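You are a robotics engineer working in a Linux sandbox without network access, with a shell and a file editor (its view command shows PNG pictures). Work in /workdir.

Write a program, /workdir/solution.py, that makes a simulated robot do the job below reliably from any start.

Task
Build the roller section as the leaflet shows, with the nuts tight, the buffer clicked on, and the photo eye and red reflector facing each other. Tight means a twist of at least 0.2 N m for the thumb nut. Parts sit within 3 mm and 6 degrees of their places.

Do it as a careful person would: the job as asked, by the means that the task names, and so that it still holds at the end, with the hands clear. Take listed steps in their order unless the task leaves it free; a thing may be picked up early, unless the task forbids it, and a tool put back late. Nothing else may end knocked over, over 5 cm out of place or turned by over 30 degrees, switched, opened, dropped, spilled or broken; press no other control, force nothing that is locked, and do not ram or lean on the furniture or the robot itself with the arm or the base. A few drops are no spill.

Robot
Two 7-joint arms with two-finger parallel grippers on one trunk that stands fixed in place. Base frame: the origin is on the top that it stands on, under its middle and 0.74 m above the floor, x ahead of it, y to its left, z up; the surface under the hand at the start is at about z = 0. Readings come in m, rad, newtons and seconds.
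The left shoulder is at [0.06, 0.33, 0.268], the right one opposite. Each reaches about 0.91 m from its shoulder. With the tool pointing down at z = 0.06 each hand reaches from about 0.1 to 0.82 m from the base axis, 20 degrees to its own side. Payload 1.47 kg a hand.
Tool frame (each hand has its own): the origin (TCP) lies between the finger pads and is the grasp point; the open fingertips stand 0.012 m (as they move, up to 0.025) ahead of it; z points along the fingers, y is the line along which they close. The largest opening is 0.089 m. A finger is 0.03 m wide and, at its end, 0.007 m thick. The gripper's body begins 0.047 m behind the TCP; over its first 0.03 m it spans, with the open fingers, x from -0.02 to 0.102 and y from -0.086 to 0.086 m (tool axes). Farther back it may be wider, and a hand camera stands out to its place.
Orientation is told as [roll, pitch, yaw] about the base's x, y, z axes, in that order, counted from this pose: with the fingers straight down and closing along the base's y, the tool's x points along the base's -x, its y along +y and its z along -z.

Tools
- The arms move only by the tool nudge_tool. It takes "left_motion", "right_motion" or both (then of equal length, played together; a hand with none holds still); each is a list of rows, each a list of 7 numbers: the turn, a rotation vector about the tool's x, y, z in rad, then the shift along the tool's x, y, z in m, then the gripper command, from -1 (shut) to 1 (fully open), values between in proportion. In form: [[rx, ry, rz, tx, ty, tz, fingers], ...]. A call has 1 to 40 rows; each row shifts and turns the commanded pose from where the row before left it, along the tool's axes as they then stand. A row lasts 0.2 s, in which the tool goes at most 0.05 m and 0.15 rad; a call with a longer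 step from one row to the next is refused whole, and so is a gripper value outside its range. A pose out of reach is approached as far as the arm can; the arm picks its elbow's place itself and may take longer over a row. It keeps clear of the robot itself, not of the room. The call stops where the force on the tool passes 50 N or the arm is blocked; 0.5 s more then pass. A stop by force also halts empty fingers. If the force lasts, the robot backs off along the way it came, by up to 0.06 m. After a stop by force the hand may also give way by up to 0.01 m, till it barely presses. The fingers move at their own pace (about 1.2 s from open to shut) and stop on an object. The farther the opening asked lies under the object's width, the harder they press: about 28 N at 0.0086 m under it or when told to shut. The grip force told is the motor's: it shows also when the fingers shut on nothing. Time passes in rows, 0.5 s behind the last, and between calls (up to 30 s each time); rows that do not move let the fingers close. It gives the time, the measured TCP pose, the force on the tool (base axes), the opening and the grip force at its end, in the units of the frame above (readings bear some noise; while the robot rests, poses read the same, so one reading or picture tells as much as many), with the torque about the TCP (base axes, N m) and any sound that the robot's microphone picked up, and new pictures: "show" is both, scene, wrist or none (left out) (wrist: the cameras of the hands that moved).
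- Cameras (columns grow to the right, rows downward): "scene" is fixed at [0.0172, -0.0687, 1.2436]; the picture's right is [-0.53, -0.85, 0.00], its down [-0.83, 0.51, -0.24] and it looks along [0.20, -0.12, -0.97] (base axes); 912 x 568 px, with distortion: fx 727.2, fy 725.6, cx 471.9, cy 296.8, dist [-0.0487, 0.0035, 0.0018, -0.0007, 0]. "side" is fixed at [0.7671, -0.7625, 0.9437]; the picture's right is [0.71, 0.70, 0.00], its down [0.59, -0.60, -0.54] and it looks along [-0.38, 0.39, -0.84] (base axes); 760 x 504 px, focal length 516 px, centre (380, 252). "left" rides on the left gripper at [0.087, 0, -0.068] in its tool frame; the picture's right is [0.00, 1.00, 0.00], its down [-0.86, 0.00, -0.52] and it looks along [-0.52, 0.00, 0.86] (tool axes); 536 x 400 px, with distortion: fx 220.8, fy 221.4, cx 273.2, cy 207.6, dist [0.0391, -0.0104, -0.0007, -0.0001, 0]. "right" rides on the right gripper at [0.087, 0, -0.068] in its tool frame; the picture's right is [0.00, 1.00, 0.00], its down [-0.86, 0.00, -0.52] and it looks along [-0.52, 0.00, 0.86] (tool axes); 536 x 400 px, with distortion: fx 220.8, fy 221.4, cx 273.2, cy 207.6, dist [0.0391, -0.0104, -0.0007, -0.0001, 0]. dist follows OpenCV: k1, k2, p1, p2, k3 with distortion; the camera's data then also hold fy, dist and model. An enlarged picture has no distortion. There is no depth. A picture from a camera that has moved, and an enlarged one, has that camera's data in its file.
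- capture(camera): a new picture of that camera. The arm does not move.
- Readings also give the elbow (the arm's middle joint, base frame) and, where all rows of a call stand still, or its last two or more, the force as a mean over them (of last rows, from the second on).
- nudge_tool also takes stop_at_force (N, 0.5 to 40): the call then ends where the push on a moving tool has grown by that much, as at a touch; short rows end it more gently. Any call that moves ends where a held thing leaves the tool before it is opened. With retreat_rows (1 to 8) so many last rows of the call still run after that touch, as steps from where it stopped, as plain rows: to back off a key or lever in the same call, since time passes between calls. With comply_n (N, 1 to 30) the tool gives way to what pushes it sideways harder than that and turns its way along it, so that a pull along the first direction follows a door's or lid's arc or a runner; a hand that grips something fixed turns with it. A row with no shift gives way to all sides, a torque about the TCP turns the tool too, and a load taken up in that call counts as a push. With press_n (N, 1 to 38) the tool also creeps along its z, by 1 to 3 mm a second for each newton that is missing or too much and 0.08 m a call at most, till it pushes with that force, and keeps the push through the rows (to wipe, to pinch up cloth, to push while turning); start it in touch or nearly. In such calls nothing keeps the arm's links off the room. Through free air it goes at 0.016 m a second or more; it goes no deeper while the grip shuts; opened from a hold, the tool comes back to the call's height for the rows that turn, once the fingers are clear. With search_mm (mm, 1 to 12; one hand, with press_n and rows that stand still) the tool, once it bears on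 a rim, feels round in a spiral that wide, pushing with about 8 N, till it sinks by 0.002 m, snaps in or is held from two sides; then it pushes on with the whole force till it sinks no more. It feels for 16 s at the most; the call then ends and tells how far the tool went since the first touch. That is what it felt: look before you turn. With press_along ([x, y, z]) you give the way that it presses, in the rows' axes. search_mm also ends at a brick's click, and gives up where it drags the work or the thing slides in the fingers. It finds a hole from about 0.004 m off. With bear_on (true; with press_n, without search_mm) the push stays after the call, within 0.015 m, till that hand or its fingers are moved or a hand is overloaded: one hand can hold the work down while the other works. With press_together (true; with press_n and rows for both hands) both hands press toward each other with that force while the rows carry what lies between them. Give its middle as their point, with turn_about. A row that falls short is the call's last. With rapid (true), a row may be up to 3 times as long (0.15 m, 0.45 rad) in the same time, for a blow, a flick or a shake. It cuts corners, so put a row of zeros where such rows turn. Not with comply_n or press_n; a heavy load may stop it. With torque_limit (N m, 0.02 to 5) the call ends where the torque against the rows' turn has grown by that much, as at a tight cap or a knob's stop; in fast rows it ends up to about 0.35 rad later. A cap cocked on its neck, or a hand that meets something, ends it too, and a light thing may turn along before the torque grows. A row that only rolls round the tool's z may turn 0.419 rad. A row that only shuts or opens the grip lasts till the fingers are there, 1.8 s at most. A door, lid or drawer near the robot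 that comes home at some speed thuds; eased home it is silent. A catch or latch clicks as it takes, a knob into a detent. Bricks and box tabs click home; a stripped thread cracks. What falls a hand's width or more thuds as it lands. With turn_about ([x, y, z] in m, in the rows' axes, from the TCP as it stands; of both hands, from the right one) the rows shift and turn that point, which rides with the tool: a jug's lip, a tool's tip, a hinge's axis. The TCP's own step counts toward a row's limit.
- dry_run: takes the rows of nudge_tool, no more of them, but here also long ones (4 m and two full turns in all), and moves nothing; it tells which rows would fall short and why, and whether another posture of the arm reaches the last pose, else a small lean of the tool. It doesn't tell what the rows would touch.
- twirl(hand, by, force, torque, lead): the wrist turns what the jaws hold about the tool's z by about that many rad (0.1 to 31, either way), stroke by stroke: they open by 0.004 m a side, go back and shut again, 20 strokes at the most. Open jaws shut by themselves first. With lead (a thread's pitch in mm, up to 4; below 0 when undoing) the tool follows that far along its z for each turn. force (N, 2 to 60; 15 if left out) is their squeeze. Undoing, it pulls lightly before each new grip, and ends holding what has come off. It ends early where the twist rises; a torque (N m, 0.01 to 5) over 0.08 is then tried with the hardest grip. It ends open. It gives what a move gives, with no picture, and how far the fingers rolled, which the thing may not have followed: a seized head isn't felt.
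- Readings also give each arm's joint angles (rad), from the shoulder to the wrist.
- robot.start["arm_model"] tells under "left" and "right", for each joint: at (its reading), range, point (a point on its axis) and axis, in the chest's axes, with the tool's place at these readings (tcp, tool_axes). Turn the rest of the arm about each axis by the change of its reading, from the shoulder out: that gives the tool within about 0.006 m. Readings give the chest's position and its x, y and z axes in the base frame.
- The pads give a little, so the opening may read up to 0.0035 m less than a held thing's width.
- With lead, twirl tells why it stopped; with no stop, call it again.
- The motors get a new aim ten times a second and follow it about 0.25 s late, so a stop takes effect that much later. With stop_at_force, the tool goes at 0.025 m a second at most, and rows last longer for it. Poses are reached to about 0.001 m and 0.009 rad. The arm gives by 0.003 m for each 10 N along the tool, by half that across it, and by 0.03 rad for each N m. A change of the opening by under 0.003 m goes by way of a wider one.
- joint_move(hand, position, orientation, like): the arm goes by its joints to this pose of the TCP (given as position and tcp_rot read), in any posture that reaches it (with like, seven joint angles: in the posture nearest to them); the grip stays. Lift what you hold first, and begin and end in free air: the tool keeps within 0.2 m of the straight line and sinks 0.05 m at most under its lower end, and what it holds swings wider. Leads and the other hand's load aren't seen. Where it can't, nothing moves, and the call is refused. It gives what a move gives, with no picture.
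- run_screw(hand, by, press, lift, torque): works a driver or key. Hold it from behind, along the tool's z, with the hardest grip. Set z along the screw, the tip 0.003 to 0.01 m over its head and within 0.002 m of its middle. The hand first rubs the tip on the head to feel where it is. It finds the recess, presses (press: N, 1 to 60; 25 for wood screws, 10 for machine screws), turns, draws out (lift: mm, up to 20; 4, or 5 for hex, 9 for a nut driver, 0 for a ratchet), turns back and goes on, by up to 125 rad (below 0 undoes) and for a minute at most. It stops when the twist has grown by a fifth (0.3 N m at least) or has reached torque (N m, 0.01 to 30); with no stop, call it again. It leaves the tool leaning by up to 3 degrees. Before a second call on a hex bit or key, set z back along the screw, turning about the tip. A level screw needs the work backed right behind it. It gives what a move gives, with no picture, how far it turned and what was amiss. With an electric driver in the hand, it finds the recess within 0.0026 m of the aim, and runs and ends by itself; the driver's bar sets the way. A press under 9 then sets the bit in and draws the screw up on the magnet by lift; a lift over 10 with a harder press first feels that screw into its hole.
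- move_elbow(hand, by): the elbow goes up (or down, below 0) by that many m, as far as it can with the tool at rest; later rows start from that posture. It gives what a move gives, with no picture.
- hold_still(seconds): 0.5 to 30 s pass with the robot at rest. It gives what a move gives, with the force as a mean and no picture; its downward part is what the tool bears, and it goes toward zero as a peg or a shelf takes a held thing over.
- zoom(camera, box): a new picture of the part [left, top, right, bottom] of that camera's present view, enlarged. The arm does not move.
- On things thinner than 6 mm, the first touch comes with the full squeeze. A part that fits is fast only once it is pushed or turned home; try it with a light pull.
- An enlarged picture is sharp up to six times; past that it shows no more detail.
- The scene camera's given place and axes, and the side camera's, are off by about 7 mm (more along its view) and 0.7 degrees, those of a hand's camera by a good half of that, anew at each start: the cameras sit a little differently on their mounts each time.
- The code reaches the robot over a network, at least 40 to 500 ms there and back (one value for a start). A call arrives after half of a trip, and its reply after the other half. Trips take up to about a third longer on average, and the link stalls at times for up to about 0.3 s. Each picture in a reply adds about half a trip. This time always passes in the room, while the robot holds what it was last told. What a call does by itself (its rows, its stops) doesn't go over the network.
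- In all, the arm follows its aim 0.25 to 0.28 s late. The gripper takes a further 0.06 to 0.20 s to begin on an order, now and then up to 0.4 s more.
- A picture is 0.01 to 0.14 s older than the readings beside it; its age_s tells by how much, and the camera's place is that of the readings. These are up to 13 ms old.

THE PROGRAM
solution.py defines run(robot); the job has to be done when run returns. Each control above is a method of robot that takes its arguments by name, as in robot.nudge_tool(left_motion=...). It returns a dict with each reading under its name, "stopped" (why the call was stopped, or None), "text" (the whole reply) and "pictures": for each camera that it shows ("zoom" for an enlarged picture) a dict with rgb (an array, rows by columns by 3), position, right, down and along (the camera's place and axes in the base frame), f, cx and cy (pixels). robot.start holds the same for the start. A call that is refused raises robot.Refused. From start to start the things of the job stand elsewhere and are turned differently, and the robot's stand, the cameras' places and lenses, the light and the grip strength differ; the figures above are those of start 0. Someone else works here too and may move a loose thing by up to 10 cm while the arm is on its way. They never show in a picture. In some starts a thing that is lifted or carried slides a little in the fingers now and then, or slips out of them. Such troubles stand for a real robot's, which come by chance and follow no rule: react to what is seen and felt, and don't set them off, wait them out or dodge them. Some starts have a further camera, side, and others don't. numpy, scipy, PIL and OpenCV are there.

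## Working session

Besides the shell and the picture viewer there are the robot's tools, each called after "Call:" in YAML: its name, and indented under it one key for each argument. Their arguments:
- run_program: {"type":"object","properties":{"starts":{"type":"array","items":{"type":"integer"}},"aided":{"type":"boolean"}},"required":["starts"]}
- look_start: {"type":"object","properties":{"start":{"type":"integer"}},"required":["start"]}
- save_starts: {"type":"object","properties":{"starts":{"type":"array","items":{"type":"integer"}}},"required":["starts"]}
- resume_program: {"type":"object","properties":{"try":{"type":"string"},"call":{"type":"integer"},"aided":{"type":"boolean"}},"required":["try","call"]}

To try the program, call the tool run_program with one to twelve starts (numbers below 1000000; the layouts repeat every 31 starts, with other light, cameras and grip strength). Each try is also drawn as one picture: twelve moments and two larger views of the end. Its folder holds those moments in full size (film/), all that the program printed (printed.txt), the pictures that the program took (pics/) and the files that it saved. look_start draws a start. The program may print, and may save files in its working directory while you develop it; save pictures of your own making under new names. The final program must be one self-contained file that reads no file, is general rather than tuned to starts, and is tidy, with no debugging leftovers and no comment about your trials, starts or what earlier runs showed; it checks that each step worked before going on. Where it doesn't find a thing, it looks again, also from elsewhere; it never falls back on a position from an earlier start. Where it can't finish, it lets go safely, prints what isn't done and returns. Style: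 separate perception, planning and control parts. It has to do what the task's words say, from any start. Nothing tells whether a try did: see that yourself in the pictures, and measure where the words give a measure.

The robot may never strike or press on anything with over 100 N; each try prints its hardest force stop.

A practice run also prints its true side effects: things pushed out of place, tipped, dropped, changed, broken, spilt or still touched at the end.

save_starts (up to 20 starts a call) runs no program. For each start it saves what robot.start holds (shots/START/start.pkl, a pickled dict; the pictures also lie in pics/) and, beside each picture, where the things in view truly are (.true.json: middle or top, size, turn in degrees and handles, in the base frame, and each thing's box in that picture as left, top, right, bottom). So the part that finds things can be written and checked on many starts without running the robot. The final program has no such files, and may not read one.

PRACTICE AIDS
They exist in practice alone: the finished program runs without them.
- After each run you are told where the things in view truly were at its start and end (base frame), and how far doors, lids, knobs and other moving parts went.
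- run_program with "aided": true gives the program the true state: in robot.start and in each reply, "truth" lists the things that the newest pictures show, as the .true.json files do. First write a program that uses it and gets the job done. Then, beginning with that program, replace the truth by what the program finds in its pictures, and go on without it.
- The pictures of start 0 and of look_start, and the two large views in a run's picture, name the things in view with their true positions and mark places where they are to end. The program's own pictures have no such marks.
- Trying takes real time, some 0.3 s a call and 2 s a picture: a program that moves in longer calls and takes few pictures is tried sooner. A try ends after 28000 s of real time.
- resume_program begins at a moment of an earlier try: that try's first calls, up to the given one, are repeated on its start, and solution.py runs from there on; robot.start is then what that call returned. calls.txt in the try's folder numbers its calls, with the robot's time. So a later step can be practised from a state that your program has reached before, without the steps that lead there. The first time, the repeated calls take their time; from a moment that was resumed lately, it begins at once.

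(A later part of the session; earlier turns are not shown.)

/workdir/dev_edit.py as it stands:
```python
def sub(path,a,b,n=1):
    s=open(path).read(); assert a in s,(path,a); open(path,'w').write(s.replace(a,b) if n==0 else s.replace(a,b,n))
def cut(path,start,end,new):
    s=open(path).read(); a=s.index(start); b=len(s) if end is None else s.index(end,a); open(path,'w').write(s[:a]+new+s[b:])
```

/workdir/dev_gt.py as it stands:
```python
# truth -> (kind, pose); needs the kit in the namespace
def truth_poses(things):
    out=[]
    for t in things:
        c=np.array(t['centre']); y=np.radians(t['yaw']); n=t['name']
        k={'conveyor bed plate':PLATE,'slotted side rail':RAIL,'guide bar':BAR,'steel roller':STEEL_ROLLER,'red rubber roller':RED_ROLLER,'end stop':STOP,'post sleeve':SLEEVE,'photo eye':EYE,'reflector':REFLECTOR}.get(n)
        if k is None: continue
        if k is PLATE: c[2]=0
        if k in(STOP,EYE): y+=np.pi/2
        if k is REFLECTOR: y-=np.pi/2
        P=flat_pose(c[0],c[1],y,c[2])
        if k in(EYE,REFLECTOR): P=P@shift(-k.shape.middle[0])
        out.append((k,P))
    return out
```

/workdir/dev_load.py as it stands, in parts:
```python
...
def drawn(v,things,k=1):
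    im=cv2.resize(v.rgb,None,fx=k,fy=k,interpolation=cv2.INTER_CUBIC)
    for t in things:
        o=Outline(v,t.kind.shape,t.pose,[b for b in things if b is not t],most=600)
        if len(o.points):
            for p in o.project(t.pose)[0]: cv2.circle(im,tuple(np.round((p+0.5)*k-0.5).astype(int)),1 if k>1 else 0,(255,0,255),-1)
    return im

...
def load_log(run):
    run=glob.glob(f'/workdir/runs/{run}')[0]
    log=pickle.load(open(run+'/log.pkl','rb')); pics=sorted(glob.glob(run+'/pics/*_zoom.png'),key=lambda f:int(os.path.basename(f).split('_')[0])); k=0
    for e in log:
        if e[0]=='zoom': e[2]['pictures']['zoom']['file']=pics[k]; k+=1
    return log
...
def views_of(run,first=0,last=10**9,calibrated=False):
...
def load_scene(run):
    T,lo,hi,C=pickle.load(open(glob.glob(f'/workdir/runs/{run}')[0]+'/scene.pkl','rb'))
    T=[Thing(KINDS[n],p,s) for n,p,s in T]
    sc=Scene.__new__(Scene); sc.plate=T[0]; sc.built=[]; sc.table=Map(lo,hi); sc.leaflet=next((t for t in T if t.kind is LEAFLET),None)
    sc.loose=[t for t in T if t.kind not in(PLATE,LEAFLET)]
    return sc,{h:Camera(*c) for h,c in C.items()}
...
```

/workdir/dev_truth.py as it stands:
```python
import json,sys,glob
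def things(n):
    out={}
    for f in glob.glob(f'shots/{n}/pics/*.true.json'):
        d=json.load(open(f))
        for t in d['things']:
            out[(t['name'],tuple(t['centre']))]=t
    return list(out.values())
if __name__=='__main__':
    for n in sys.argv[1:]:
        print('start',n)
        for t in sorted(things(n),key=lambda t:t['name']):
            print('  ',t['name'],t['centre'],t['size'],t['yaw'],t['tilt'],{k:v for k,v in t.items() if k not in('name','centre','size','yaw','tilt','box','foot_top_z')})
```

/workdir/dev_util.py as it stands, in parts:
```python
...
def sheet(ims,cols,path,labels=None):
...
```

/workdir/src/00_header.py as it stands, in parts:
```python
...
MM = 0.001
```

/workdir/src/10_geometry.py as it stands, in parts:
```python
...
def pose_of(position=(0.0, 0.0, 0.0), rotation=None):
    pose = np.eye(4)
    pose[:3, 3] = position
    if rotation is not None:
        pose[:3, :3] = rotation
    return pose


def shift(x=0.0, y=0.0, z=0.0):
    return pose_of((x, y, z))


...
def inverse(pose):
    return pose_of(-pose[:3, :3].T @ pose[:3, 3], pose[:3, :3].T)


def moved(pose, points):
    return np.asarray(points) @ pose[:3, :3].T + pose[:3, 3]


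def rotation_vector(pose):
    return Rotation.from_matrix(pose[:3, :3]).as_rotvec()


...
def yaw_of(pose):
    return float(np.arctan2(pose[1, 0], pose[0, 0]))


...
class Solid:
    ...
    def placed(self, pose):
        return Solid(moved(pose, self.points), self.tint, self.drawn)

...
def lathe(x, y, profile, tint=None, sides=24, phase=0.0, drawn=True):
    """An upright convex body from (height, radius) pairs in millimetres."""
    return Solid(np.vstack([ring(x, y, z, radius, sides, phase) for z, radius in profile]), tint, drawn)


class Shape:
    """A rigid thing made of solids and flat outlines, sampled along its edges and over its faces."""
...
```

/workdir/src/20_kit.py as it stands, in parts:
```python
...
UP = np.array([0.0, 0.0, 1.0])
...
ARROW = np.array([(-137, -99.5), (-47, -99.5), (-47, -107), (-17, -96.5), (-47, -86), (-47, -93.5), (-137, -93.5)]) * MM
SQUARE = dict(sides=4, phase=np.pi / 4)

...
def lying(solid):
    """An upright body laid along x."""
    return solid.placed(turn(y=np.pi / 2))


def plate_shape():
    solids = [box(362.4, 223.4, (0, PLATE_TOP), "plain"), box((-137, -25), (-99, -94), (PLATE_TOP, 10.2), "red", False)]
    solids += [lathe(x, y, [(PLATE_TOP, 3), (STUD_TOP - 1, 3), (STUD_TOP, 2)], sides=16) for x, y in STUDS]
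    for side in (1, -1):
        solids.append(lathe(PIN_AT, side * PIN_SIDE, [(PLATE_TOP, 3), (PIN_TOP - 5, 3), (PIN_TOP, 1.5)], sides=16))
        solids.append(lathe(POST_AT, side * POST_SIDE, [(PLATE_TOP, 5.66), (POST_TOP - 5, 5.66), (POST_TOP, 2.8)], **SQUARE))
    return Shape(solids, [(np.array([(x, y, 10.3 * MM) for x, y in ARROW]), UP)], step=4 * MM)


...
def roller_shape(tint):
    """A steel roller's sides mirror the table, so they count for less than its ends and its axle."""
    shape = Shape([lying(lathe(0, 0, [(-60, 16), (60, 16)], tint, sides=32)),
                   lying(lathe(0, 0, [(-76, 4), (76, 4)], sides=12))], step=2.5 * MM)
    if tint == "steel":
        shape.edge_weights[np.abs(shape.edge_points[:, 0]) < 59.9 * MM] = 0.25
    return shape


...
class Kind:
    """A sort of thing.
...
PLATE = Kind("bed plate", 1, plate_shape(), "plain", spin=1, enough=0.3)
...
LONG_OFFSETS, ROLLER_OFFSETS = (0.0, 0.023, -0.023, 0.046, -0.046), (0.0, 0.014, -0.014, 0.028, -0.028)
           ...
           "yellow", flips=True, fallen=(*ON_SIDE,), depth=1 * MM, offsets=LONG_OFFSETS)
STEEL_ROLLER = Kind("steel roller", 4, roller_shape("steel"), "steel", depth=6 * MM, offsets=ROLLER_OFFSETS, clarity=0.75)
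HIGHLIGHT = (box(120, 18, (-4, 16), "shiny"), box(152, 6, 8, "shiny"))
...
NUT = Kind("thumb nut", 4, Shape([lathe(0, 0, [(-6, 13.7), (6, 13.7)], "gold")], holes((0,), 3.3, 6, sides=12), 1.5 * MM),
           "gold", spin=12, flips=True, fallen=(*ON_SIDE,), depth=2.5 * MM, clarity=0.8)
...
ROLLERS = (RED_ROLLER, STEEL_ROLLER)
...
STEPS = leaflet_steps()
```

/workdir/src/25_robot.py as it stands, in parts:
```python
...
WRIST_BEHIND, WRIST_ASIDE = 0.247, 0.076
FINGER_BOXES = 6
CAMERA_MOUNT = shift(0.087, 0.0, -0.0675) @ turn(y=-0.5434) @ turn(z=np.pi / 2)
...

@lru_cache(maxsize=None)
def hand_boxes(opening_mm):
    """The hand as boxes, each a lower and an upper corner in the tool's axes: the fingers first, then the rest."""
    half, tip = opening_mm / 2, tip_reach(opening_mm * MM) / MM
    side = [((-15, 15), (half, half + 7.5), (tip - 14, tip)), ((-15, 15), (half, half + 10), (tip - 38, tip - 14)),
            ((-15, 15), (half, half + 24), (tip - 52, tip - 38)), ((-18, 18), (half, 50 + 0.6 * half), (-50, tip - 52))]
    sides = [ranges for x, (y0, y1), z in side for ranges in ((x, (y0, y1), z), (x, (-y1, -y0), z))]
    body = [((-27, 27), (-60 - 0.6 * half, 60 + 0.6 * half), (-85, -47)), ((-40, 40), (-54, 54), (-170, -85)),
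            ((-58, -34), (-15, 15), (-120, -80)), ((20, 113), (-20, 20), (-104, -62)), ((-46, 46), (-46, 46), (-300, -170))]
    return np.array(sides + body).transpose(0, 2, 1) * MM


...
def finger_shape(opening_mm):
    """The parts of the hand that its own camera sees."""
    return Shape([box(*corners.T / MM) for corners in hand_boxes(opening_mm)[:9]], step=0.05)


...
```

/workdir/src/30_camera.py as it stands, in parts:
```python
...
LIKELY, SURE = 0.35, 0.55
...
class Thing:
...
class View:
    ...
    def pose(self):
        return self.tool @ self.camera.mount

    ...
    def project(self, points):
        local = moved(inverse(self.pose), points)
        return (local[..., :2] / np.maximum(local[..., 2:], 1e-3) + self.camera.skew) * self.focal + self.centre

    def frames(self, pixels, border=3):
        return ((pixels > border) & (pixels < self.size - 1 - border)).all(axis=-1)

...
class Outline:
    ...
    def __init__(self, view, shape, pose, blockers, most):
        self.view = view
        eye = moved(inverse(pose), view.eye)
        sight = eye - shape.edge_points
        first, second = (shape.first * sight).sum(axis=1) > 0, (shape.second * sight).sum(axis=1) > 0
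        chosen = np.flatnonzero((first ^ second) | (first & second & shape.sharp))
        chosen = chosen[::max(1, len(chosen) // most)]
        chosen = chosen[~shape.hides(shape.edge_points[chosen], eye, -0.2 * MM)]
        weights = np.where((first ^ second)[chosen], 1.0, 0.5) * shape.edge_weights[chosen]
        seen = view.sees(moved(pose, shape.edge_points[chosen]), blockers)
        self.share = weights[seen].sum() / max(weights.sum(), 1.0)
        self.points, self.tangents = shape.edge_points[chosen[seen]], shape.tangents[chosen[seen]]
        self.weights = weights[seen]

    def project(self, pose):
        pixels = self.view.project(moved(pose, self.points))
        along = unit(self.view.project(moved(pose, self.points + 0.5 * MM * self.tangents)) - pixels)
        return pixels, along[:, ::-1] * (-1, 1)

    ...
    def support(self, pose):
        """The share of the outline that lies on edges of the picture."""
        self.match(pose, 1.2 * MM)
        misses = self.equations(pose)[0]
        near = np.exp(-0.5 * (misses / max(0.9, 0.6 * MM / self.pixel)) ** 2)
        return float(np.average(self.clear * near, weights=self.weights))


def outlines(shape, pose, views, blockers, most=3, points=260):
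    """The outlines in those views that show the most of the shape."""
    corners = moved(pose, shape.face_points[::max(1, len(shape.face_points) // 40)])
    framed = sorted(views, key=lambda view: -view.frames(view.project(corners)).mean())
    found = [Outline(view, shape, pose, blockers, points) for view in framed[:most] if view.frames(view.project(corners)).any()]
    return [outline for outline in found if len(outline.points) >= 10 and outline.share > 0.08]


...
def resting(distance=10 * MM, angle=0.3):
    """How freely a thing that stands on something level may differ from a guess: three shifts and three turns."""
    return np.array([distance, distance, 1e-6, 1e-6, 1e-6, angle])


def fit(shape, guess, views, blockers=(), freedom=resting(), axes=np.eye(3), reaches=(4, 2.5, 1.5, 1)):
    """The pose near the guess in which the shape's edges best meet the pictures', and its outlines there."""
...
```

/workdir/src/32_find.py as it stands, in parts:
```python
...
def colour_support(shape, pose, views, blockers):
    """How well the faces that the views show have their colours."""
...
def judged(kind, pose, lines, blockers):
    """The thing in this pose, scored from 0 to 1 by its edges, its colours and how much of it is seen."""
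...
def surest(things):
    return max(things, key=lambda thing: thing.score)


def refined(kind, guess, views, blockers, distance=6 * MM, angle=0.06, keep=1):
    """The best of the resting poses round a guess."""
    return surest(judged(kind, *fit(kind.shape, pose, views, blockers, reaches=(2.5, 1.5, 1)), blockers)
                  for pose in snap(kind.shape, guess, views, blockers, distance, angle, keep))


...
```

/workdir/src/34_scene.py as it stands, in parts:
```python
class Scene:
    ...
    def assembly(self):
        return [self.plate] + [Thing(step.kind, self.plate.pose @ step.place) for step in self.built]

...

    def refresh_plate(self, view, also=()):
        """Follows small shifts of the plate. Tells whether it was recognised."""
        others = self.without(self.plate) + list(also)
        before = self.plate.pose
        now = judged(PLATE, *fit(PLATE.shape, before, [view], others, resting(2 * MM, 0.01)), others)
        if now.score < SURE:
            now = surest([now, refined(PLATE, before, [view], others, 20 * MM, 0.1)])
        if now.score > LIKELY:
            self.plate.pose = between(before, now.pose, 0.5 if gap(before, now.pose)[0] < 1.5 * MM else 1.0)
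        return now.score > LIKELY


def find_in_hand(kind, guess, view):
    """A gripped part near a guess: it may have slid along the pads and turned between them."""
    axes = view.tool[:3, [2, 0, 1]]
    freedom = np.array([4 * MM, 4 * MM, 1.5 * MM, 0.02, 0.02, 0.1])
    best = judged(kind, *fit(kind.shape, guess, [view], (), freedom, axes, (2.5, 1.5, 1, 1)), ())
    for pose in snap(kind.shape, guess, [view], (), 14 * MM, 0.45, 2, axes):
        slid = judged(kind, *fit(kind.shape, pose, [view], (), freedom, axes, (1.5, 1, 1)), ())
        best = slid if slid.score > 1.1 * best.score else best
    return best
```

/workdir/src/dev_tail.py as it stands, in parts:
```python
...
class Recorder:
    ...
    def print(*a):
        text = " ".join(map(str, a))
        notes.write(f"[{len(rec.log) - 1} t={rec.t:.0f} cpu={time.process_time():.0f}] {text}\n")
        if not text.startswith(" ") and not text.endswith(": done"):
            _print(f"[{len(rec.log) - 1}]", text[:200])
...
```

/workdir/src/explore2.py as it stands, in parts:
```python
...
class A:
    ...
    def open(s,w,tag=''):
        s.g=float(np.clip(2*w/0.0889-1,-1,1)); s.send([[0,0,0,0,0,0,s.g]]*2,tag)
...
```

```bash
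cd /workdir && cat > /tmp/g.py <<'EOF'
exec(open('dev_load.py').read())
ims=[];seenk={}
for run in sys.argv[1:]:
    log=load_log(run); cams,V=views_of(run,40,10**9,True); prev=None
    for v in V:
        if log[v.n][1]['box'][0]==119 and log[v.n][1]['box'][1]==0: continue
        G=[(k,p) for k,p in truth_poses(v.truth or []) if k is not PLATE and np.linalg.norm(p[:3,3]-v.tool[:3,3])<0.06]
        if not G: continue
        k,p=min(G,key=lambda e:np.linalg.norm(e[1][:3,3]-v.tool[:3,3]))
        rel=inverse(v.tool)@p
        g=v.tool@shift(.002,0,-.002)@rel
        f=find_in_hand(k,g,v)
        d=(inverse(v.tool)@f.pose-rel)[:3,3]*1000
        print(run[-2:],v.n,k.name,'z%.0f'%(v.tool[2,3]*1000),'true',rel[:3,3]*1000,'err',d,'pitch %.1f'%np.degrees(rotation_vector(inverse(v.tool)@f.pose@inverse(rel))[1]),'score %.2f'%f.score)
        if seenk.get(k,0)<2: seenk[k]=seenk.get(k,0)+1; ims.append(cv2.resize(drawn(v,[f]),None,fx=.6,fy=.6,interpolation=cv2.INTER_AREA))
sheet(ims,4,'pics/s.png')
EOF
./py /tmp/g.py 015_start9 015_start5
```

```text
t9 48 side rail z33 true [ 0.03  0.04 14.8 ] err [ 0.03  0.47 -1.71] pitch -0.2 score 0.53
t9 51 side rail z249 true [-0.59 -0.58 14.7 ] err [ 0.3   1.12 -0.69] pitch 0.4 score 0.58
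t9 70 side rail z32 true [-1.01  0.43 14.  ] err [ 0.32  0.12 -1.11] pitch 0.0 score 0.55
t9 73 side rail z250 true [-1.06  0.26 13.7 ] err [ 0.18  0.29 -0.39] pitch 0.3 score 0.57
t9 88 steel roller z34 true [ 0.74  0.36 18.4 ] err [-1.71  0.3   2.85] pitch -2.6 score 0.82
t9 91 steel roller z169 true [ 1.48 -0.54 18.2 ] err [ 1.97  0.96 -0.8 ] pitch -0.3 score 0.84
t9 117 steel roller z40 true [ 0.13  0.1  18.4 ] err [-1.8   0.37  2.66] pitch -2.5 score 0.90
t9 120 steel roller z170 true [ 0.77  0.2  18.8 ] err [-1.69  0.26 -0.95] pitch 0.6 score 0.97
t9 160 steel roller z40 true [ 2.25  0.27 17.99] err [-1.97  0.21 -0.42] pitch 0.6 score 0.99
t9 163 steel roller z170 true [ 2.22  0.58 18.01] err [ 1.63 -0.18 -1.19] pitch 0.3 score 0.79
t9 177 red roller z53 true [-28.    -0.32  16.13] err [ 0.71  0.37 -3.11] pitch -3.2 score 0.91
t9 180 red roller z171 true [-28.71   0.58  16.34] err [-0.51 -0.03 -0.84] pitch 0.2 score 1.03
t9 194 red roller z34 true [-0.27 -0.12 18.1 ] err [ 0.46  0.55 -0.29] pitch -0.1 score 0.79
t9 197 red roller z171 true [ 0.09 -0.4  18.8 ] err [-1.67  0.83 -0.72] pitch 0.3 score 0.95
t9 210 steel roller z40 true [-0.48 -0.62 18.5 ] err [-0.54  0.97  0.68] pitch -0.5 score 0.86
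t9 213 steel roller z169 true [-0.19  0.31 19.1 ] err [-2.03  0.27  2.49] pitch -2.5 score 0.94
t9 230 red roller z40 true [ 0.63  0.16 18.4 ] err [ 0.13  0.32 -0.31] pitch 0.1 score 0.81
t9 233 red roller z168 true [ 1.15 -0.29 18.8 ] err [ 2.72  0.05 -3.67] pitch 2.3 score 0.77
t9 265 guide bar z33 true [-1.2  -0.24 24.2 ] err [2.   0.82 0.3 ] pitch -0.2 score 0.91
t9 268 guide bar z248 true [-2.11  0.41 24.11] err [ 2.01  0.08 -0.02] pitch 0.2 score 0.82
t9 283 guide bar z33 true [ 0.19  0.33 24.1 ] err [1.99 0.26 0.34] pitch -0.0 score 0.91
t9 286 guide bar z249 true [-0.4  -0.04 23.8 ] err [2.01 0.55 0.42] pitch 0.2 score 0.80
t9 398 end stop z56 true [ 2.08 -0.09 25.3 ] err [-1.6   0.68  0.09] pitch -0.3 score 0.94
t9 401 end stop z171 true [ 1.33 -0.69 25.9 ] err [-0.56  1.2  -0.68] pitch 0.1 score 0.99
t5 47 side rail z32 true [ 0.9  -0.58 13.8 ] err [-0.67  0.92 -0.49] pitch 1.1 score 0.60
t5 50 side rail z251 true [ 0.98 -0.04 15.4 ] err [ 0.16  0.38 -0.71] pitch -0.2 score 0.60
t5 68 side rail z33 true [ 0.87 -0.65 15.  ] err [ 2.31  0.96 -1.52] pitch -0.2 score 0.54
t5 71 side rail z250 true [ 0.56 -0.22 15.1 ] err [ 2.28  0.52 -1.85] pitch -0.0 score 0.55
t5 86 steel roller z34 true [ 0.4  -0.02 18.5 ] err [-0.2   0.6  -1.41] pitch 0.9 score 0.92
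t5 89 steel roller z172 true [ 1.18  0.18 18.6 ] err [ 0.78  0.39 -1.47] pitch 0.0 score 0.68
t5 105 steel roller z41 true [ 2.23  0.29 18.8 ] err [-1.99  0.39  2.33] pitch -2.5 score 0.85
t5 108 steel roller z170 true [ 1.48 -0.13 17.9 ] err [ 0.07  0.81 -0.34] pitch -0.4 score 0.84
t5 156 steel roller z45 true [15.11  0.3  17.61] err [-1.65  0.29 -0.2 ] pitch 0.2 score 0.76
t5 182 steel roller z50 true [29.11 -0.19 15.6 ] err [-1.6  -0.01  4.09] pitch -3.0 score 0.67
t5 185 steel roller z173 true [29.63  0.07 15.02] err [ 2.32  0.42 -2.22] pitch -0.1 score 0.74
t5 198 steel roller z35 true [-1.5   0.12 19.1 ] err [-0.23  0.47 -0.9 ] pitch 0.7 score 0.85
t5 211 steel roller z36 true [ 1.52 -0.44 20.  ] err [0.12 1.   0.18] pitch -0.7 score 0.75
t5 214 steel roller z170 true [ 2.48  0.1  20.19] err [ 1.26  0.53 -1.37] pitch -0.4 score 0.70
t5 231 red roller z39 true [-1.34  0.33 17.2 ] err [-0.54  0.26 -0.7 ] pitch 0.3 score 0.85
t5 234 red roller z168 true [-1.33 -0.4  17.6 ] err [-0.56  0.97 -1.25] pitch 0.2 score 0.93
t5 271 steel roller z38 true [ 3.08 -0.27 16.57] err [-1.19  0.8  -0.5 ] pitch 0.1 score 0.90
t5 274 steel roller z171 true [ 3.33  0.15 16.9 ] err [-1.58  0.41 -0.71] pitch -0.0 score 1.08
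t5 287 steel roller z35 true [ 0.61 -0.14 19.2 ] err [-0.07  0.74 -1.04] pitch 0.9 score 0.82
t5 290 steel roller z170 true [ 1.11  0.14 19.71] err [-0.28  0.47 -0.58] pitch -0.4 score 0.96
t5 305 red roller z35 true [-15.86  -0.33  19.03] err [-1.41  0.89 -0.75] pitch 0.7 score 0.90
t5 308 red roller z171 true [-15.99  -0.42  19.25] err [ 0.79  0.45 -3.65] pitch 2.9 score 0.73
t5 324 guide bar z33 true [-1.6  -0.36 24.3 ] err [2.   0.69 1.02] pitch 0.0 score 0.95
t5 327 guide bar z252 true [-2.33  0.17 24.  ] err [2.03 0.21 0.91] pitch 0.7 score 0.88
t5 345 guide bar z32 true [-0.81 -0.42 22.8 ] err [2.   0.75 0.97] pitch 0.1 score 0.95
t5 348 guide bar z254 true [-0.81 -0.42 22.3 ] err [2.04 0.73 1.35] pitch 1.0 score 0.85
```

View /workdir/pics/s.png

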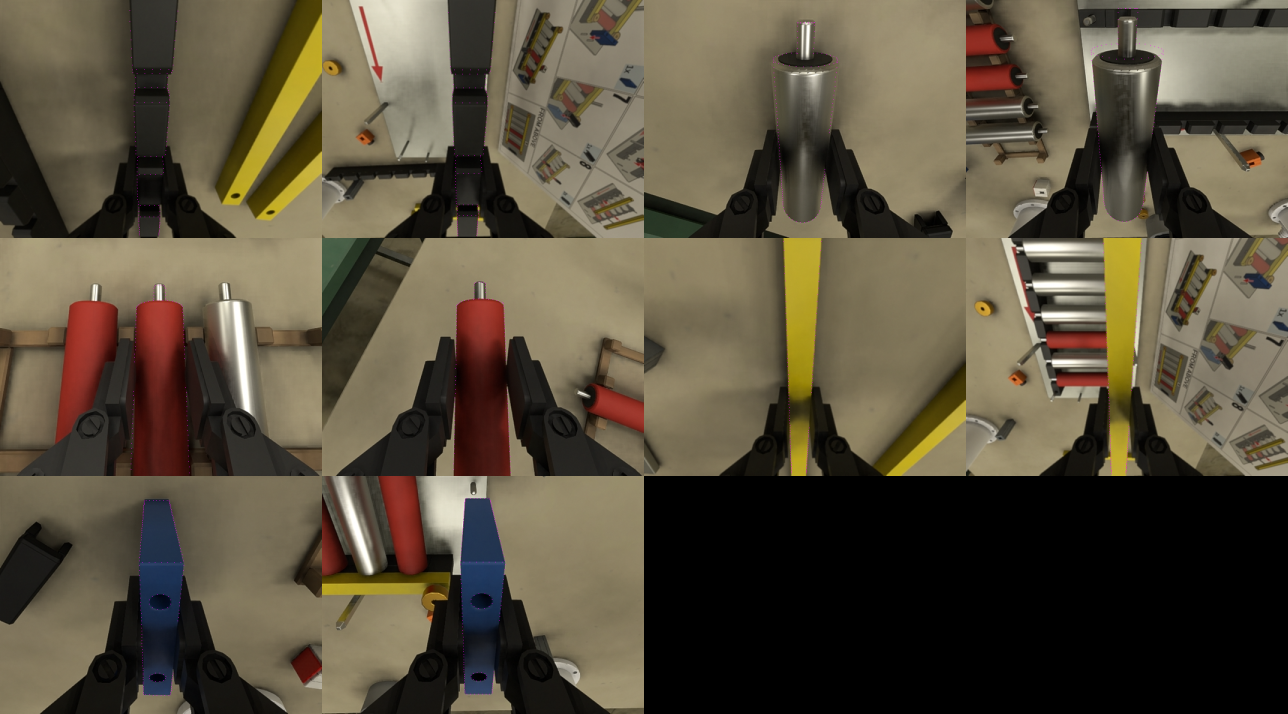

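```bash
cd /workdir && cat > /tmp/g.py <<'EOF'
exec(open('dev_load.py').read())
ims=[]
for run,n in (('015_start9',88),('015_start9',194),('015_start9',233)):
    cams,V=views_of(run,n,n,True); v=V[0]
    k,p=min([(k,p) for k,p in truth_poses(v.truth) if k in ROLLERS],key=lambda e:np.linalg.norm(e[1][:3,3]-v.tool[:3,3]))
    c=v.project(moved(v.tool,np.array([0.062,0,0.018]))).astype(int)*3
    ims.append(drawn(v,[Thing(k,p)],3)[max(0,c[1]-230):c[1]+200,c[0]-200:c[0]+200])
sheet(ims,3,'pics/s.png')
log=load_log('015_start9')
for i,e in enumerate(log[:430]):
    if e[0]=='nudge_tool':
        h='left' if 'left_motion' in e[1] else 'right'
        if e[2][h+'_grasp_force']>5 and e[2][h+'_position'][2]>0.16 and h+'_mean force' in e[2]: print(i,e[2][h+'_opening'],e[2][h+'_mean force'][2],e[2][h+'_grasp_force'],end=' | ')
EOF
./py /tmp/g.py
```

```text
49 0.0161 -0.89 27.8 | 50 0.0161 -1.24 28.0 | 71 0.0162 -1.0 28.2 | 72 0.0162 -1.71 28.5 | 89 0.0321 -1.36 28.0 | 90 0.0321 -1.42 27.8 | 118 0.0316 -0.82 27.9 | 119 0.0316 -2.02 27.3 | 161 0.0316 -1.02 28.3 | 162 0.0316 -1.68 28.0 | 178 0.0303 -0.96 28.1 | 179 0.0303 -1.45 28.0 | 195 0.0318 -1.1 27.8 | 196 0.0318 -1.57 27.6 | 211 0.0316 -0.82 28.2 | 212 0.0316 -1.63 28.2 | 231 0.0316 -0.65 28.1 | 232 0.0316 -1.46 27.9 | 266 0.0162 -0.17 27.4 | 267 0.0162 -1.0 27.5 | 284 0.0162 -0.22 28.5 | 285 0.0162 -0.75 28.1 | 303 0.0254 0.04 28.2 | 304 0.0254 -0.04 28.2 | 323 0.0246 0.02 28.0 | 324 0.0246 -0.23 28.0 | 343 0.026 0.09 27.6 | 344 0.026 -0.66 27.7 | 363 0.0262 -0.02 28.1 | 364 0.0262 -0.33 28.1 | 378 0.0259 -0.09 28.5 | 379 0.0259 -0.42 27.6 | 399 0.0144 -0.6 27.8 | 400 0.0144 -0.95 27.8 | 417 0.0254 0.64 27.9 | 418 0.0246 -0.15 27.7 | 
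```

View /workdir/pics/s.png

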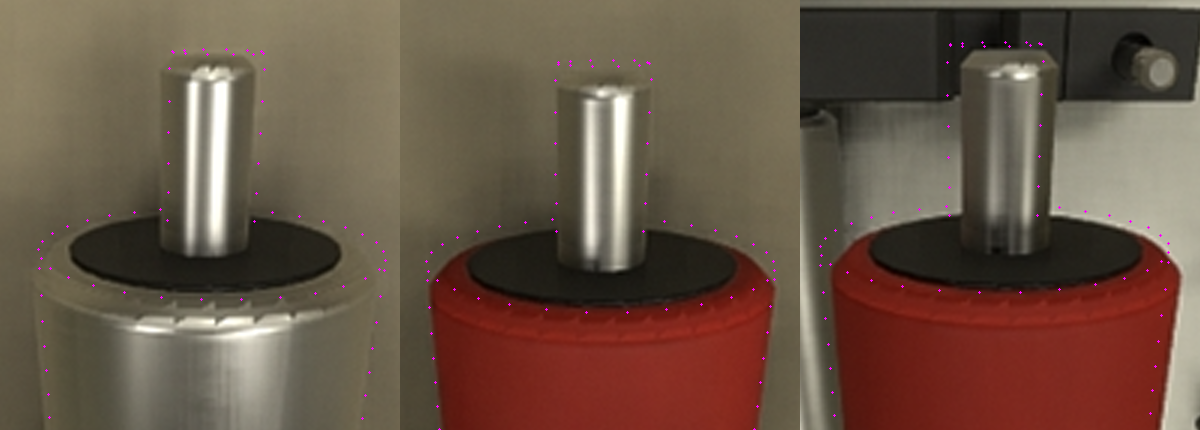

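```bash
cd /workdir && cat > /tmp/g.py <<'EOF'
exec(open('dev_load.py').read())
ims=[]
for run in ('015_start9','015_start1','015_start2','015_start5'):
    log=load_log(run); cams,V=views_of(run,40,430,True); sc,_=load_scene(run)
    done=[int(l[1:].split()[0]) for l in open(f'runs/{run}/notes.txt') if l.strip().endswith(': done')]
    for v in V:
        if not(log[v.n-1][0]=='zoom' and log[v.n+1][0]=='nudge_tool' and log[v.n-2][0]=='nudge_tool' and v.opening<0.034): continue
        k=sum(d<v.n for d in done); sc.built=list(STEPS[:k])
        P=[p for kk,p in truth_poses(v.truth) if kk is PLATE]
        if not P or k>=len(STEPS): continue
        P=P[0]; 
        hold=pose_of(v.tool[:3,3]+(0,0,-0.02),(sc.plate.pose@STEPS[k].place)[:3,:3])
        others=sc.assembly[1:]+[Thing(STEPS[k].kind,hold)]
        before=sc.plate.pose
        pose,lines=fit(PLATE.shape,before,[v],others,resting(2*MM,0.01))
        f=judged(PLATE,pose,lines,others)
        tgt=STEPS[k].place[:3,3]
        print(run[-2:],v.n,STEPS[k].name[:14],'share %.2f support %.2f col %.2f score %.2f'%(lines[0].share,lines[0].support(pose),colour_support(PLATE.shape,pose,[v],others),f.score) if lines else 'none','err',(pose-P)[:2,3]*1000,'at target',(moved(pose,tgt)-moved(P,tgt))[:2]*1000,'yaw %.2f'%np.degrees(yaw_of(pose)))
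        sc.plate.pose=pose
        if STEPS[k].kind is NUT and len(ims)<6: ims.append(cv2.resize(drawn(v,[f]+others),None,fx=.8,fy=.8,interpolation=cv2.INTER_AREA))
sheet(ims,3,'pics/s.png')
EOF
./py /tmp/g.py
```

```text
Traceback (most recent call last):
  File "/tmp/g.py", line 7, in <module>
    if not(log[v.n-1][0]=='zoom' and log[v.n+1][0]=='nudge_tool' and log[v.n-2][0]=='nudge_tool' and v.opening<0.034): continue
                                                                                                     ^^^^^^^^^
AttributeError: 'View' object has no attribute 'opening'
```

View /workdir/pics/s.png

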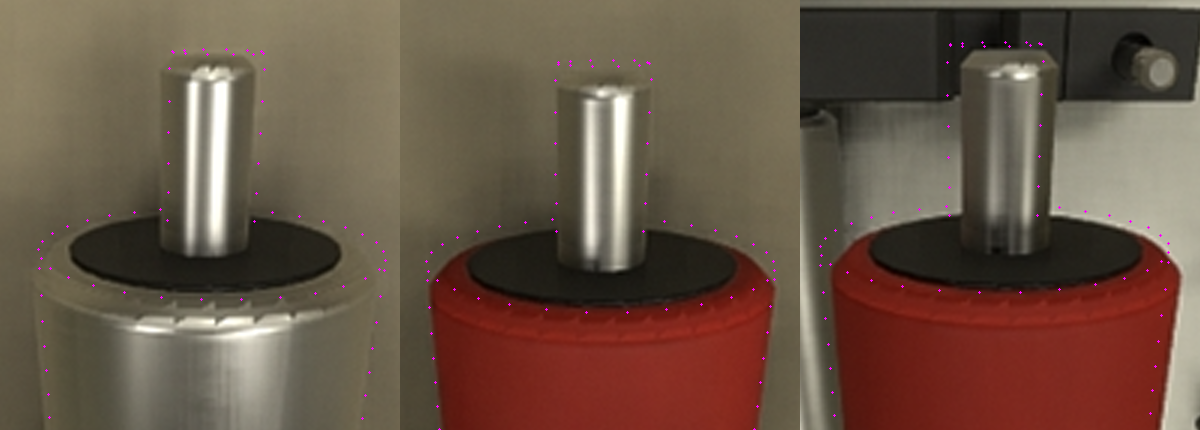

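```bash
cd /workdir && sed -i "s/v.opening<0.034/log[v.n-2][2][v.hand+'_opening']<0.034/" /tmp/g.py && ./py /tmp/g.py
```

```text
t9 52 side rail 1 share 0.34 support 0.59 col 0.95 score 0.64 err [0.79 0.24] at target [0.66 0.88] yaw -91.48
t9 74 side rail 2 share 0.26 support 0.72 col 0.98 score 0.68 err [ 0.38 -0.32] at target [ 0.28 -0.69] yaw -91.69
t9 92 steel roller i share 0.14 support 0.86 col 1.00 score 0.44 err [-0.88 -1.27] at target [-1.67 -1.25] yaw -91.66
t9 121 steel roller i share 0.16 support 0.90 col 1.00 score 0.51 err [-1.1  -1.21] at target [-1.54 -1.19] yaw -91.70
t9 164 steel roller i share 0.20 support 0.85 col 0.95 score 0.60 err [-0.72 -0.48] at target [-1.04 -0.47] yaw -91.54
t9 198 red roller in  share 0.16 support 0.74 col 0.97 score 0.43 err [-1.06 -0.66] at target [-1.02 -0.66] yaw -91.59
t9 214 steel roller i share 0.32 support 0.77 col 0.98 score 0.83 err [-0.94 -0.79] at target [-0.55 -0.8 ] yaw -91.58
t9 234 red roller in  share 0.35 support 0.76 col 0.90 score 0.83 err [-1.14 -0.22] at target [-0.44 -0.24] yaw -91.60
t9 269 guide bar 1 share 0.29 support 0.77 col 0.92 score 0.82 err [ 0.09 -0.18] at target [0.   0.26] yaw -91.64
t9 287 guide bar 2 share 0.28 support 0.75 col 0.78 score 0.75 err [ 0.05 -0.03] at target [-0.02 -0.31] yaw -91.77
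t9 306 thumb nut 1 share 0.13 support 0.71 col 0.97 score 0.34 err [-1.94 -1.33] at target [-3.26 -0.7 ] yaw -91.52
t9 326 thumb nut 2 share 0.13 support 0.96 col 0.89 score 0.45 err [0.81 0.13] at target [1.37 0.36] yaw -91.20
t9 346 thumb nut 3 share 0.27 support 0.56 col 0.94 score 0.54 err [-1.18 -0.24] at target [-0.79 -0.03] yaw -90.83
t9 381 thumb nut 4 share 0.32 support 0.81 col 0.94 score 0.88 err [0.38 0.63] at target [-0.47  1.12] yaw -91.39
t9 402 end stop share 0.14 support 0.88 col 0.93 score 0.44 err [-0.81 -0.87] at target [ 1.15 -0.92] yaw -91.33
t9 420 buffer share 0.10 support 0.98 col 0.93 score 0.36 err [-0.4  -0.13] at target [ 1.22 -0.18] yaw -91.44
t1 53 side rail 1 share 0.32 support 0.57 col 0.97 score 0.62 err [0.76 1.51] at target [0.6  2.39] yaw -92.29
t1 74 side rail 2 share 0.30 support 0.75 col 0.97 score 0.82 err [0.56 0.11] at target [ 0.44 -0.29] yaw -92.67
t1 87 side rail 2 share 0.28 support 0.47 col 0.81 score 0.48 err [1.15 0.74] at target [1.47 1.88] yaw -92.94
t1 110 steel roller i share 0.15 support 0.55 col 0.89 score 0.29 err [ 3.56 -1.45] at target [ 3.77 -1.46] yaw -92.09
t1 134 steel roller i share 0.17 support 0.51 col 0.94 score 0.31 err [ 2.56 -0.89] at target [ 2.72 -0.9 ] yaw -92.11
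t1 175 steel roller i share 0.20 support 0.50 col 0.93 score 0.36 err [ 2.86 -1.66] at target [ 2.98 -1.66] yaw -92.17
t1 194 red roller in  share 0.17 support 0.54 col 0.94 score 0.33 err [ 1.36 -0.69] at target [ 1.26 -0.68] yaw -92.85
t1 229 steel roller i share 0.34 support 0.40 col 0.91 score 0.44 err [1.82 0.04] at target [1.11 0.07] yaw -92.78
t1 248 red roller in  share 0.36 support 0.78 col 0.96 score 0.84 err [-0.69 -0.29] at target [-0.12 -0.3 ] yaw -91.67
t1 269 guide bar 1 share 0.32 support 0.78 col 0.89 score 0.85 err [ 0.19 -0.18] at target [0.1  0.27] yaw -91.63
t1 288 guide bar 2 share 0.25 support 0.80 col 0.73 score 0.72 err [ 0.58 -0.1 ] at target [ 0.5  -0.39] yaw -91.76
t1 309 thumb nut 1 share 0.13 support 0.68 col 0.97 score 0.32 err [-2.21 -0.87] at target [-2.98 -0.5 ] yaw -91.72
t1 360 thumb nut 1 share 0.19 support 0.74 col 0.97 score 0.51 err [-0.25 -0.8 ] at target [-0.96 -0.47] yaw -91.74
t1 373 thumb nut 1 share 0.19 support 0.69 col 0.99 score 0.48 err [-0.59 -0.77] at target [-1.21 -0.47] yaw -91.78
t1 386 thumb nut 1 share 0.19 support 0.69 col 0.99 score 0.47 err [-0.34 -1.04] at target [-1.15 -0.66] yaw -91.71
t1 398 thumb nut 1 share 0.20 support 0.74 col 0.98 score 0.53 err [-0.56 -0.78] at target [-1.27 -0.44] yaw -91.75
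t2 51 side rail 1 share 0.38 support 0.70 col 0.95 score 0.77 err [-0.46  0.12] at target [-0.43  0.03] yaw -90.08
t2 70 side rail 2 share 0.24 support 0.76 col 0.97 score 0.67 err [0.08 0.28] at target [0.11 0.37] yaw -90.08
t2 90 steel roller i share 0.14 support 0.83 col 0.99 score 0.43 err [-0.01 -0.69] at target [ 0.08 -0.69] yaw -90.04
t2 114 steel roller i share 0.18 support 0.82 col 1.00 score 0.53 err [ 0.31 -0.71] at target [ 0.26 -0.71] yaw -89.96
t2 163 steel roller i share 0.21 support 0.86 col 0.96 score 0.67 err [ 0.32 -0.15] at target [ 0.25 -0.15] yaw -89.89
t2 181 red roller in  share 0.17 support 0.81 col 0.98 score 0.50 err [-0.05 -0.73] at target [-0.04 -0.73] yaw -89.90
t2 219 steel roller i share 0.35 support 0.76 col 0.96 score 0.83 err [-0.07 -0.19] at target [ 0.02 -0.19] yaw -89.90
t2 238 red roller in  share 0.36 support 0.81 col 0.93 score 0.89 err [ 0.12 -0.01] at target [ 0.12 -0.01] yaw -90.00
t2 256 guide bar 1 share 0.22 support 0.86 col 0.90 score 0.67 err [ 0.31 -0.46] at target [ 0.25 -0.23] yaw -89.82
t2 274 guide bar 2 share 0.30 support 0.64 col 0.64 score 0.59 err [0.46 0.1 ] at target [ 0.43 -0.01] yaw -89.91
t2 315 thumb nut 1 share 0.14 support 0.71 col 0.92 score 0.37 err [-0.83 -0.71] at target [-1.39 -0.47] yaw -89.80
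t2 366 thumb nut 2 share 0.15 support 0.90 col 0.70 score 0.46 err [ 1.53 -0.35] at target [ 1.35 -0.43] yaw -89.94
t5 51 side rail 1 share 0.37 support 0.76 col 0.96 score 0.83 err [-0.22  0.69] at target [-0.06  0.24] yaw -84.38
t5 72 side rail 2 share 0.23 support 0.66 col 0.99 score 0.55 err [-0.25 -0.1 ] at target [-0.17  0.54] yaw -84.51
t5 90 steel roller i share 0.15 support 0.88 col 1.00 score 0.46 err [-0.69 -0.89] at target [ 0.29 -0.79] yaw -84.43
t5 109 steel roller i share 0.17 support 0.82 col 0.98 score 0.50 err [-0.49 -0.93] at target [ 0.1  -0.87] yaw -84.40
t5 215 steel roller i share 0.21 support 0.83 col 0.95 score 0.63 err [-1.09 -0.12] at target [-0.83 -0.1 ] yaw -84.39
t5 235 red roller in  share 0.17 support 0.77 col 0.97 score 0.47 err [-0.52 -1.1 ] at target [-0.57 -1.11] yaw -84.44
t5 291 steel roller i share 0.34 support 0.76 col 0.94 score 0.83 err [-0.47 -0.38] at target [-0.88 -0.42] yaw -84.44
t5 309 red roller in  share 0.34 support 0.84 col 0.90 score 0.91 err [-0.69 -0.54] at target [-1.4  -0.61] yaw -84.41
t5 328 guide bar 1 share 0.33 support 0.78 col 0.89 score 0.85 err [ 0.04 -0.21] at target [ 0.15 -0.54] yaw -84.28
t5 349 guide bar 2 share 0.25 support 0.73 col 0.78 score 0.67 err [ 0.26 -0.44] at target [0.34 0.19] yaw -84.51
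t5 367 thumb nut 1 share 0.19 support 0.63 col 0.93 score 0.44 err [-1.54 -2.32] at target [-0.87 -2.53] yaw -84.23
t5 413 thumb nut 1 share 0.14 support 0.59 col 0.91 score 0.30 err [-0.66 -0.24] at target [-1.19 -0.08] yaw -83.82
t5 425 thumb nut 1 share 0.14 support 0.57 col 0.95 score 0.28 err [-1.52 -0.57] at target [-2.07 -0.4 ] yaw -83.81
```

View /workdir/pics/s.png

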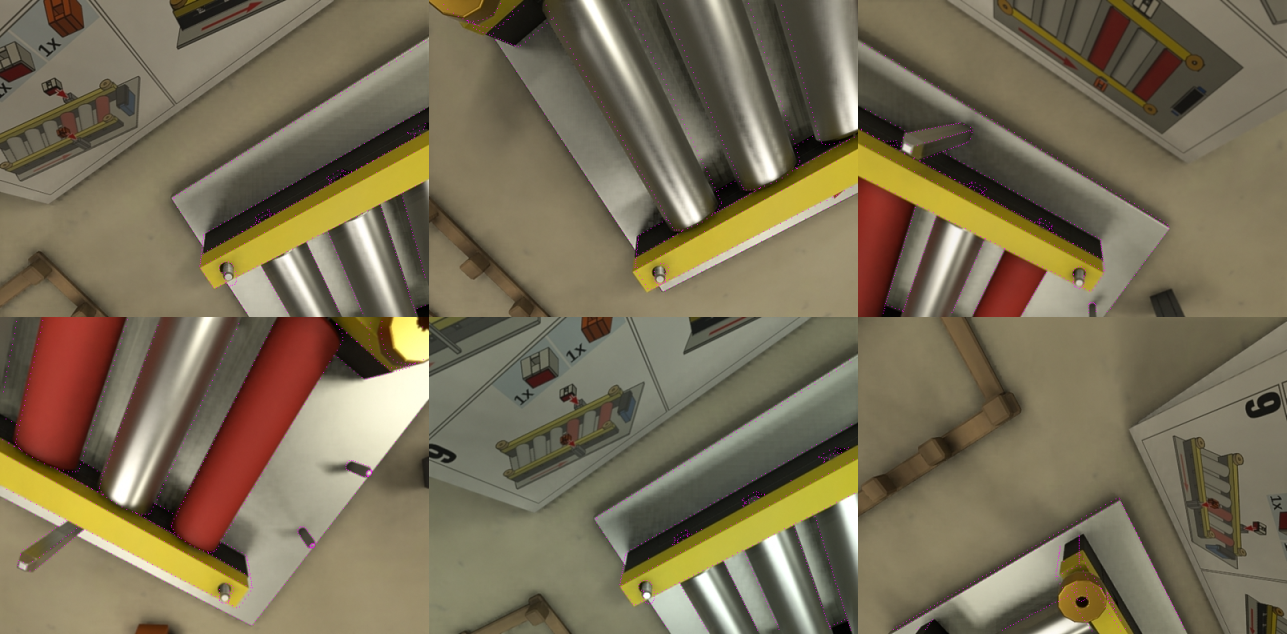

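```bash
cd /workdir && cat > /tmp/e.py <<'EOF'
from dev_edit import *
f='src/20_kit.py'
sub(f,'''    shape = Shape([lying(lathe(0, 0, [(-60, 16), (60, 16)], tint, sides=32)),
                   lying(lathe(0, 0, [(-76, 4), (76, 4)], sides=12))], step=2.5 * MM)
    if tint == "steel":
        shape.edge_weights[np.abs(shape.edge_points[:, 0]) < 59.9 * MM] = 0.25
''','''    shape = Shape([lying(lathe(0, 0, [(-59.5, 14.5), (-58, 16), (58, 16), (59.5, 14.5)], tint, sides=32)),
                   lying(lathe(0, 0, [(-60, 12.8), (60, 12.8)])),
                   lying(lathe(0, 0, [(-75.6, 3.3), (-74.9, 4), (74.9, 4), (75.6, 3.3)], sides=12))], step=2.5 * MM)
    if tint == "steel":
        shape.edge_weights[np.abs(shape.edge_points[:, 0]) < 57.9 * MM] = 0.25
''')
sub(f,'depth=6 * MM, offsets=ROLLER_OFFSETS','depth=11 * MM, offsets=ROLLER_OFFSETS',0)
open(f,'a').write('''

@lru_cache(maxsize=None)
def assembly_kind(steps):
    """The plate with these steps' parts on it, as one thing."""
    solids = PLATE.shape.solids + [solid.placed(step.place) for step in steps for solid in step.kind.shape.solids]
    return Kind("assembly", 1, Shape(solids, ARROW_OUTLINE, step=4 * MM), "plain", spin=1, enough=0.1)


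''')
sub(f,'''SQUARE = dict''','''ARROW_OUTLINE = [(np.array([(x, y, 10.3 * MM) for x, y in ARROW]), UP)]
SQUARE = dict''')
sub(f,'Shape(solids, [(np.array([(x, y, 10.3 * MM) for x, y in ARROW]), UP)], step=4 * MM)','Shape(solids, ARROW_OUTLINE, step=4 * MM)')
f='src/25_robot.py'
sub(f,'''    side = [((-15, 15), (half, half + 7.5), (tip - 14, tip)), ((-15, 15), (half, half + 10), (tip - 38, tip - 14)),
            ((-15, 15), (half, half + 24), (tip - 52, tip - 38)), ((-18, 18), (half, 50 + 0.6 * half), (-50, tip - 52))]''','''    side = [((-15, 15), (half, half + 11), (tip - 38, tip)), ((-15, 15), (half, half + 24), (tip - 52, tip - 38)),
            ((-18, 18), (half, 50 + 0.6 * half), (-50, tip - 52))]''')
sub(f,'FINGER_BOXES = 6','FINGER_BOXES = 4')
sub(f,'hand_boxes(opening_mm)[:9]','hand_boxes(opening_mm)[:7]')
f='src/30_camera.py'
sub(f,'''        chosen = chosen[::max(1, len(chosen) // most)]
        chosen = chosen[~shape''','''        chosen = chosen[::max(1, int(view.frames(view.project(moved(pose, shape.edge_points[chosen]))).sum()) // most)]
        chosen = chosen[~shape''')
f='src/34_scene.py'
cut(f,'    def refresh_plate','def find_in_hand','''    def refresh_plate(self, views, also=(), distance=20 * MM, angle=0.1):
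        """Follows shifts of the plate, by all that is built on it. Tells whether it was recognised."""
        kind, before, others = assembly_kind(tuple(self.built)), self.plate.pose, self.loose + list(also)
        now = judged(kind, *fit(kind.shape, before, views, others, resting(3 * MM, 0.015)), others)
        if now.score < SURE:
            now = surest([now, refined(kind, before, views, others, distance, angle)])
        if now.score > LIKELY:
            self.plate.pose = now.pose
        return now.score > LIKELY


''')
EOF
./py /tmp/e.py; cat > /tmp/g.py <<'EOF'
exec(open('dev_load.py').read())
for run in ('015_start9','015_start1','015_start2','015_start5'):
    log=load_log(run); cams,V=views_of(run,40,430,True); sc,_=load_scene(run); sc.loose=[]
    done=[int(l[1:].split()[0]) for l in open(f'runs/{run}/notes.txt') if l.strip().endswith(': done')]
    out=''; t0=time.time()
    for v in V:
        if not(log[v.n-1][0]=='zoom' and log[v.n+1][0]=='nudge_tool' and log[v.n-2][0]=='nudge_tool' and log[v.n-2][2][v.hand+'_opening']<0.034): continue
        k=sum(d<v.n for d in done); sc.built=list(STEPS[:k])
        P=[p for kk,p in truth_poses(v.truth) if kk is PLATE]
        if not P or k>=len(STEPS): continue
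        P=P[0]; P=pose_of(P[:3,3],sc.plate.pose[:3,:3])
        hold=pose_of(v.tool[:3,3]+(0,0,-0.02),(sc.plate.pose@STEPS[k].place)[:3,:3])
        ok=sc.refresh_plate([v],[Thing(STEPS[k].kind,hold)])
        K=assembly_kind(tuple(sc.built)); L=outlines(K.shape,sc.plate.pose,[v],[]); s=judged(K,sc.plate.pose,L,[]).score
        out+=' | %d %.2f %s %.1f'%(k,s,(sc.plate.pose-P)[:2,3]*1000,np.degrees(yaw_of(sc.plate.pose)))
    print(run,out,round(time.time()-t0))
EOF
./py /tmp/g.py
```

```text
015_start9  | 0 0.50 [0.77 0.22] -91.5 | 1 0.54 [ 0.96 -0.8 ] -91.8 | 2 0.66 [ 0.37 -1.41] -91.7 | 3 0.67 [ 0.12 -1.38] -91.7 | 4 0.61 [ 0.25 -0.57] -91.7 | 5 0.54 [-0.04 -0.83] -91.7 | 6 0.59 [ 0.08 -0.06] -91.7 | 7 0.60 [-0.61 -0.07] -91.5 | 8 0.43 [-0.    0.16] -91.7 | 9 0.40 [0.33 0.11] -91.7 | 10 0.75 [-0.02 -0.46] -91.7 | 11 0.70 [0.33 0.7 ] -91.3 | 12 0.70 [0.13 0.19] -91.2 | 13 0.79 [0.19 0.52] -91.3 | 14 0.68 [-0.51 -0.89] -91.2 | 15 0.71 [-0.3  -0.28] -91.4 44
015_start1  | 0 0.49 [0.76 1.49] -92.3 | 1 0.58 [0.72 0.22] -92.7 | 1 0.55 [0.39 0.06] -92.1 | 2 0.62 [-0.27 -1.32] -92.1 | 3 0.66 [-0.39 -0.96] -91.9 | 4 0.55 [ 0.11 -0.45] -92.0 | 5 0.50 [0.03 0.02] -92.1 | 6 0.56 [-0.36  0.14] -91.9 | 7 0.58 [-0.65 -0.46] -91.6 | 8 0.32 [-0.02 -0.46] -91.7 | 9 0.31 [ 0.82 -0.19] -91.8 | 10 0.70 [-0.2  -0.66] -91.8 | 10 0.45 [-0.15 -0.88] -91.8 | 10 0.50 [ 0.24 -0.89] -91.7 | 10 0.38 [ 0.53 -1.13] -91.7 | 10 0.53 [ 0.53 -1.13] -91.7 12
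015_start2  | 0 0.69 [-0.46  0.06] -90.1 | 1 0.62 [ 0.1  -0.23] -90.1 | 2 0.71 [-0.13 -0.76] -90.0 | 3 0.71 [ 0.08 -0.6 ] -90.0 | 4 0.61 [0.17 0.18] -90.0 | 5 0.56 [-0.15  0.09] -90.0 | 6 0.64 [0.26 0.27] -89.9 | 7 0.65 [0.34 0.27] -90.0 | 8 0.33 [0.3  0.31] -89.9 | 9 0.33 [0.67 0.12] -89.9 | 10 0.74 [ 0.62 -0.03] -90.1 | 11 0.72 [1.09 0.46] -90.0 4
015_start5  | 0 0.71 [-0.19  0.82] -84.4 | 1 0.55 [ 0.99 -0.32] -84.5 | 2 0.59 [ 0.08 -0.89] -84.5 | 3 0.53 [ 0.02 -0.57] -84.6 | 4 0.57 [-0.59  0.08] -84.6 | 5 0.54 [-0.28  0.02] -84.6 | 6 0.55 [0.17 0.21] -84.5 | 7 0.69 [-0.63 -0.42] -84.3 | 8 0.41 [-0.1   0.85] -84.3 | 9 0.36 [0.27 0.81] -84.4 | 10 0.49 [ 1.44 -1.78] -83.5 | 10 0.54 [-0.07  1.54] -84.3 | 10 0.54 [-0.88  1.18] -84.3 7
```

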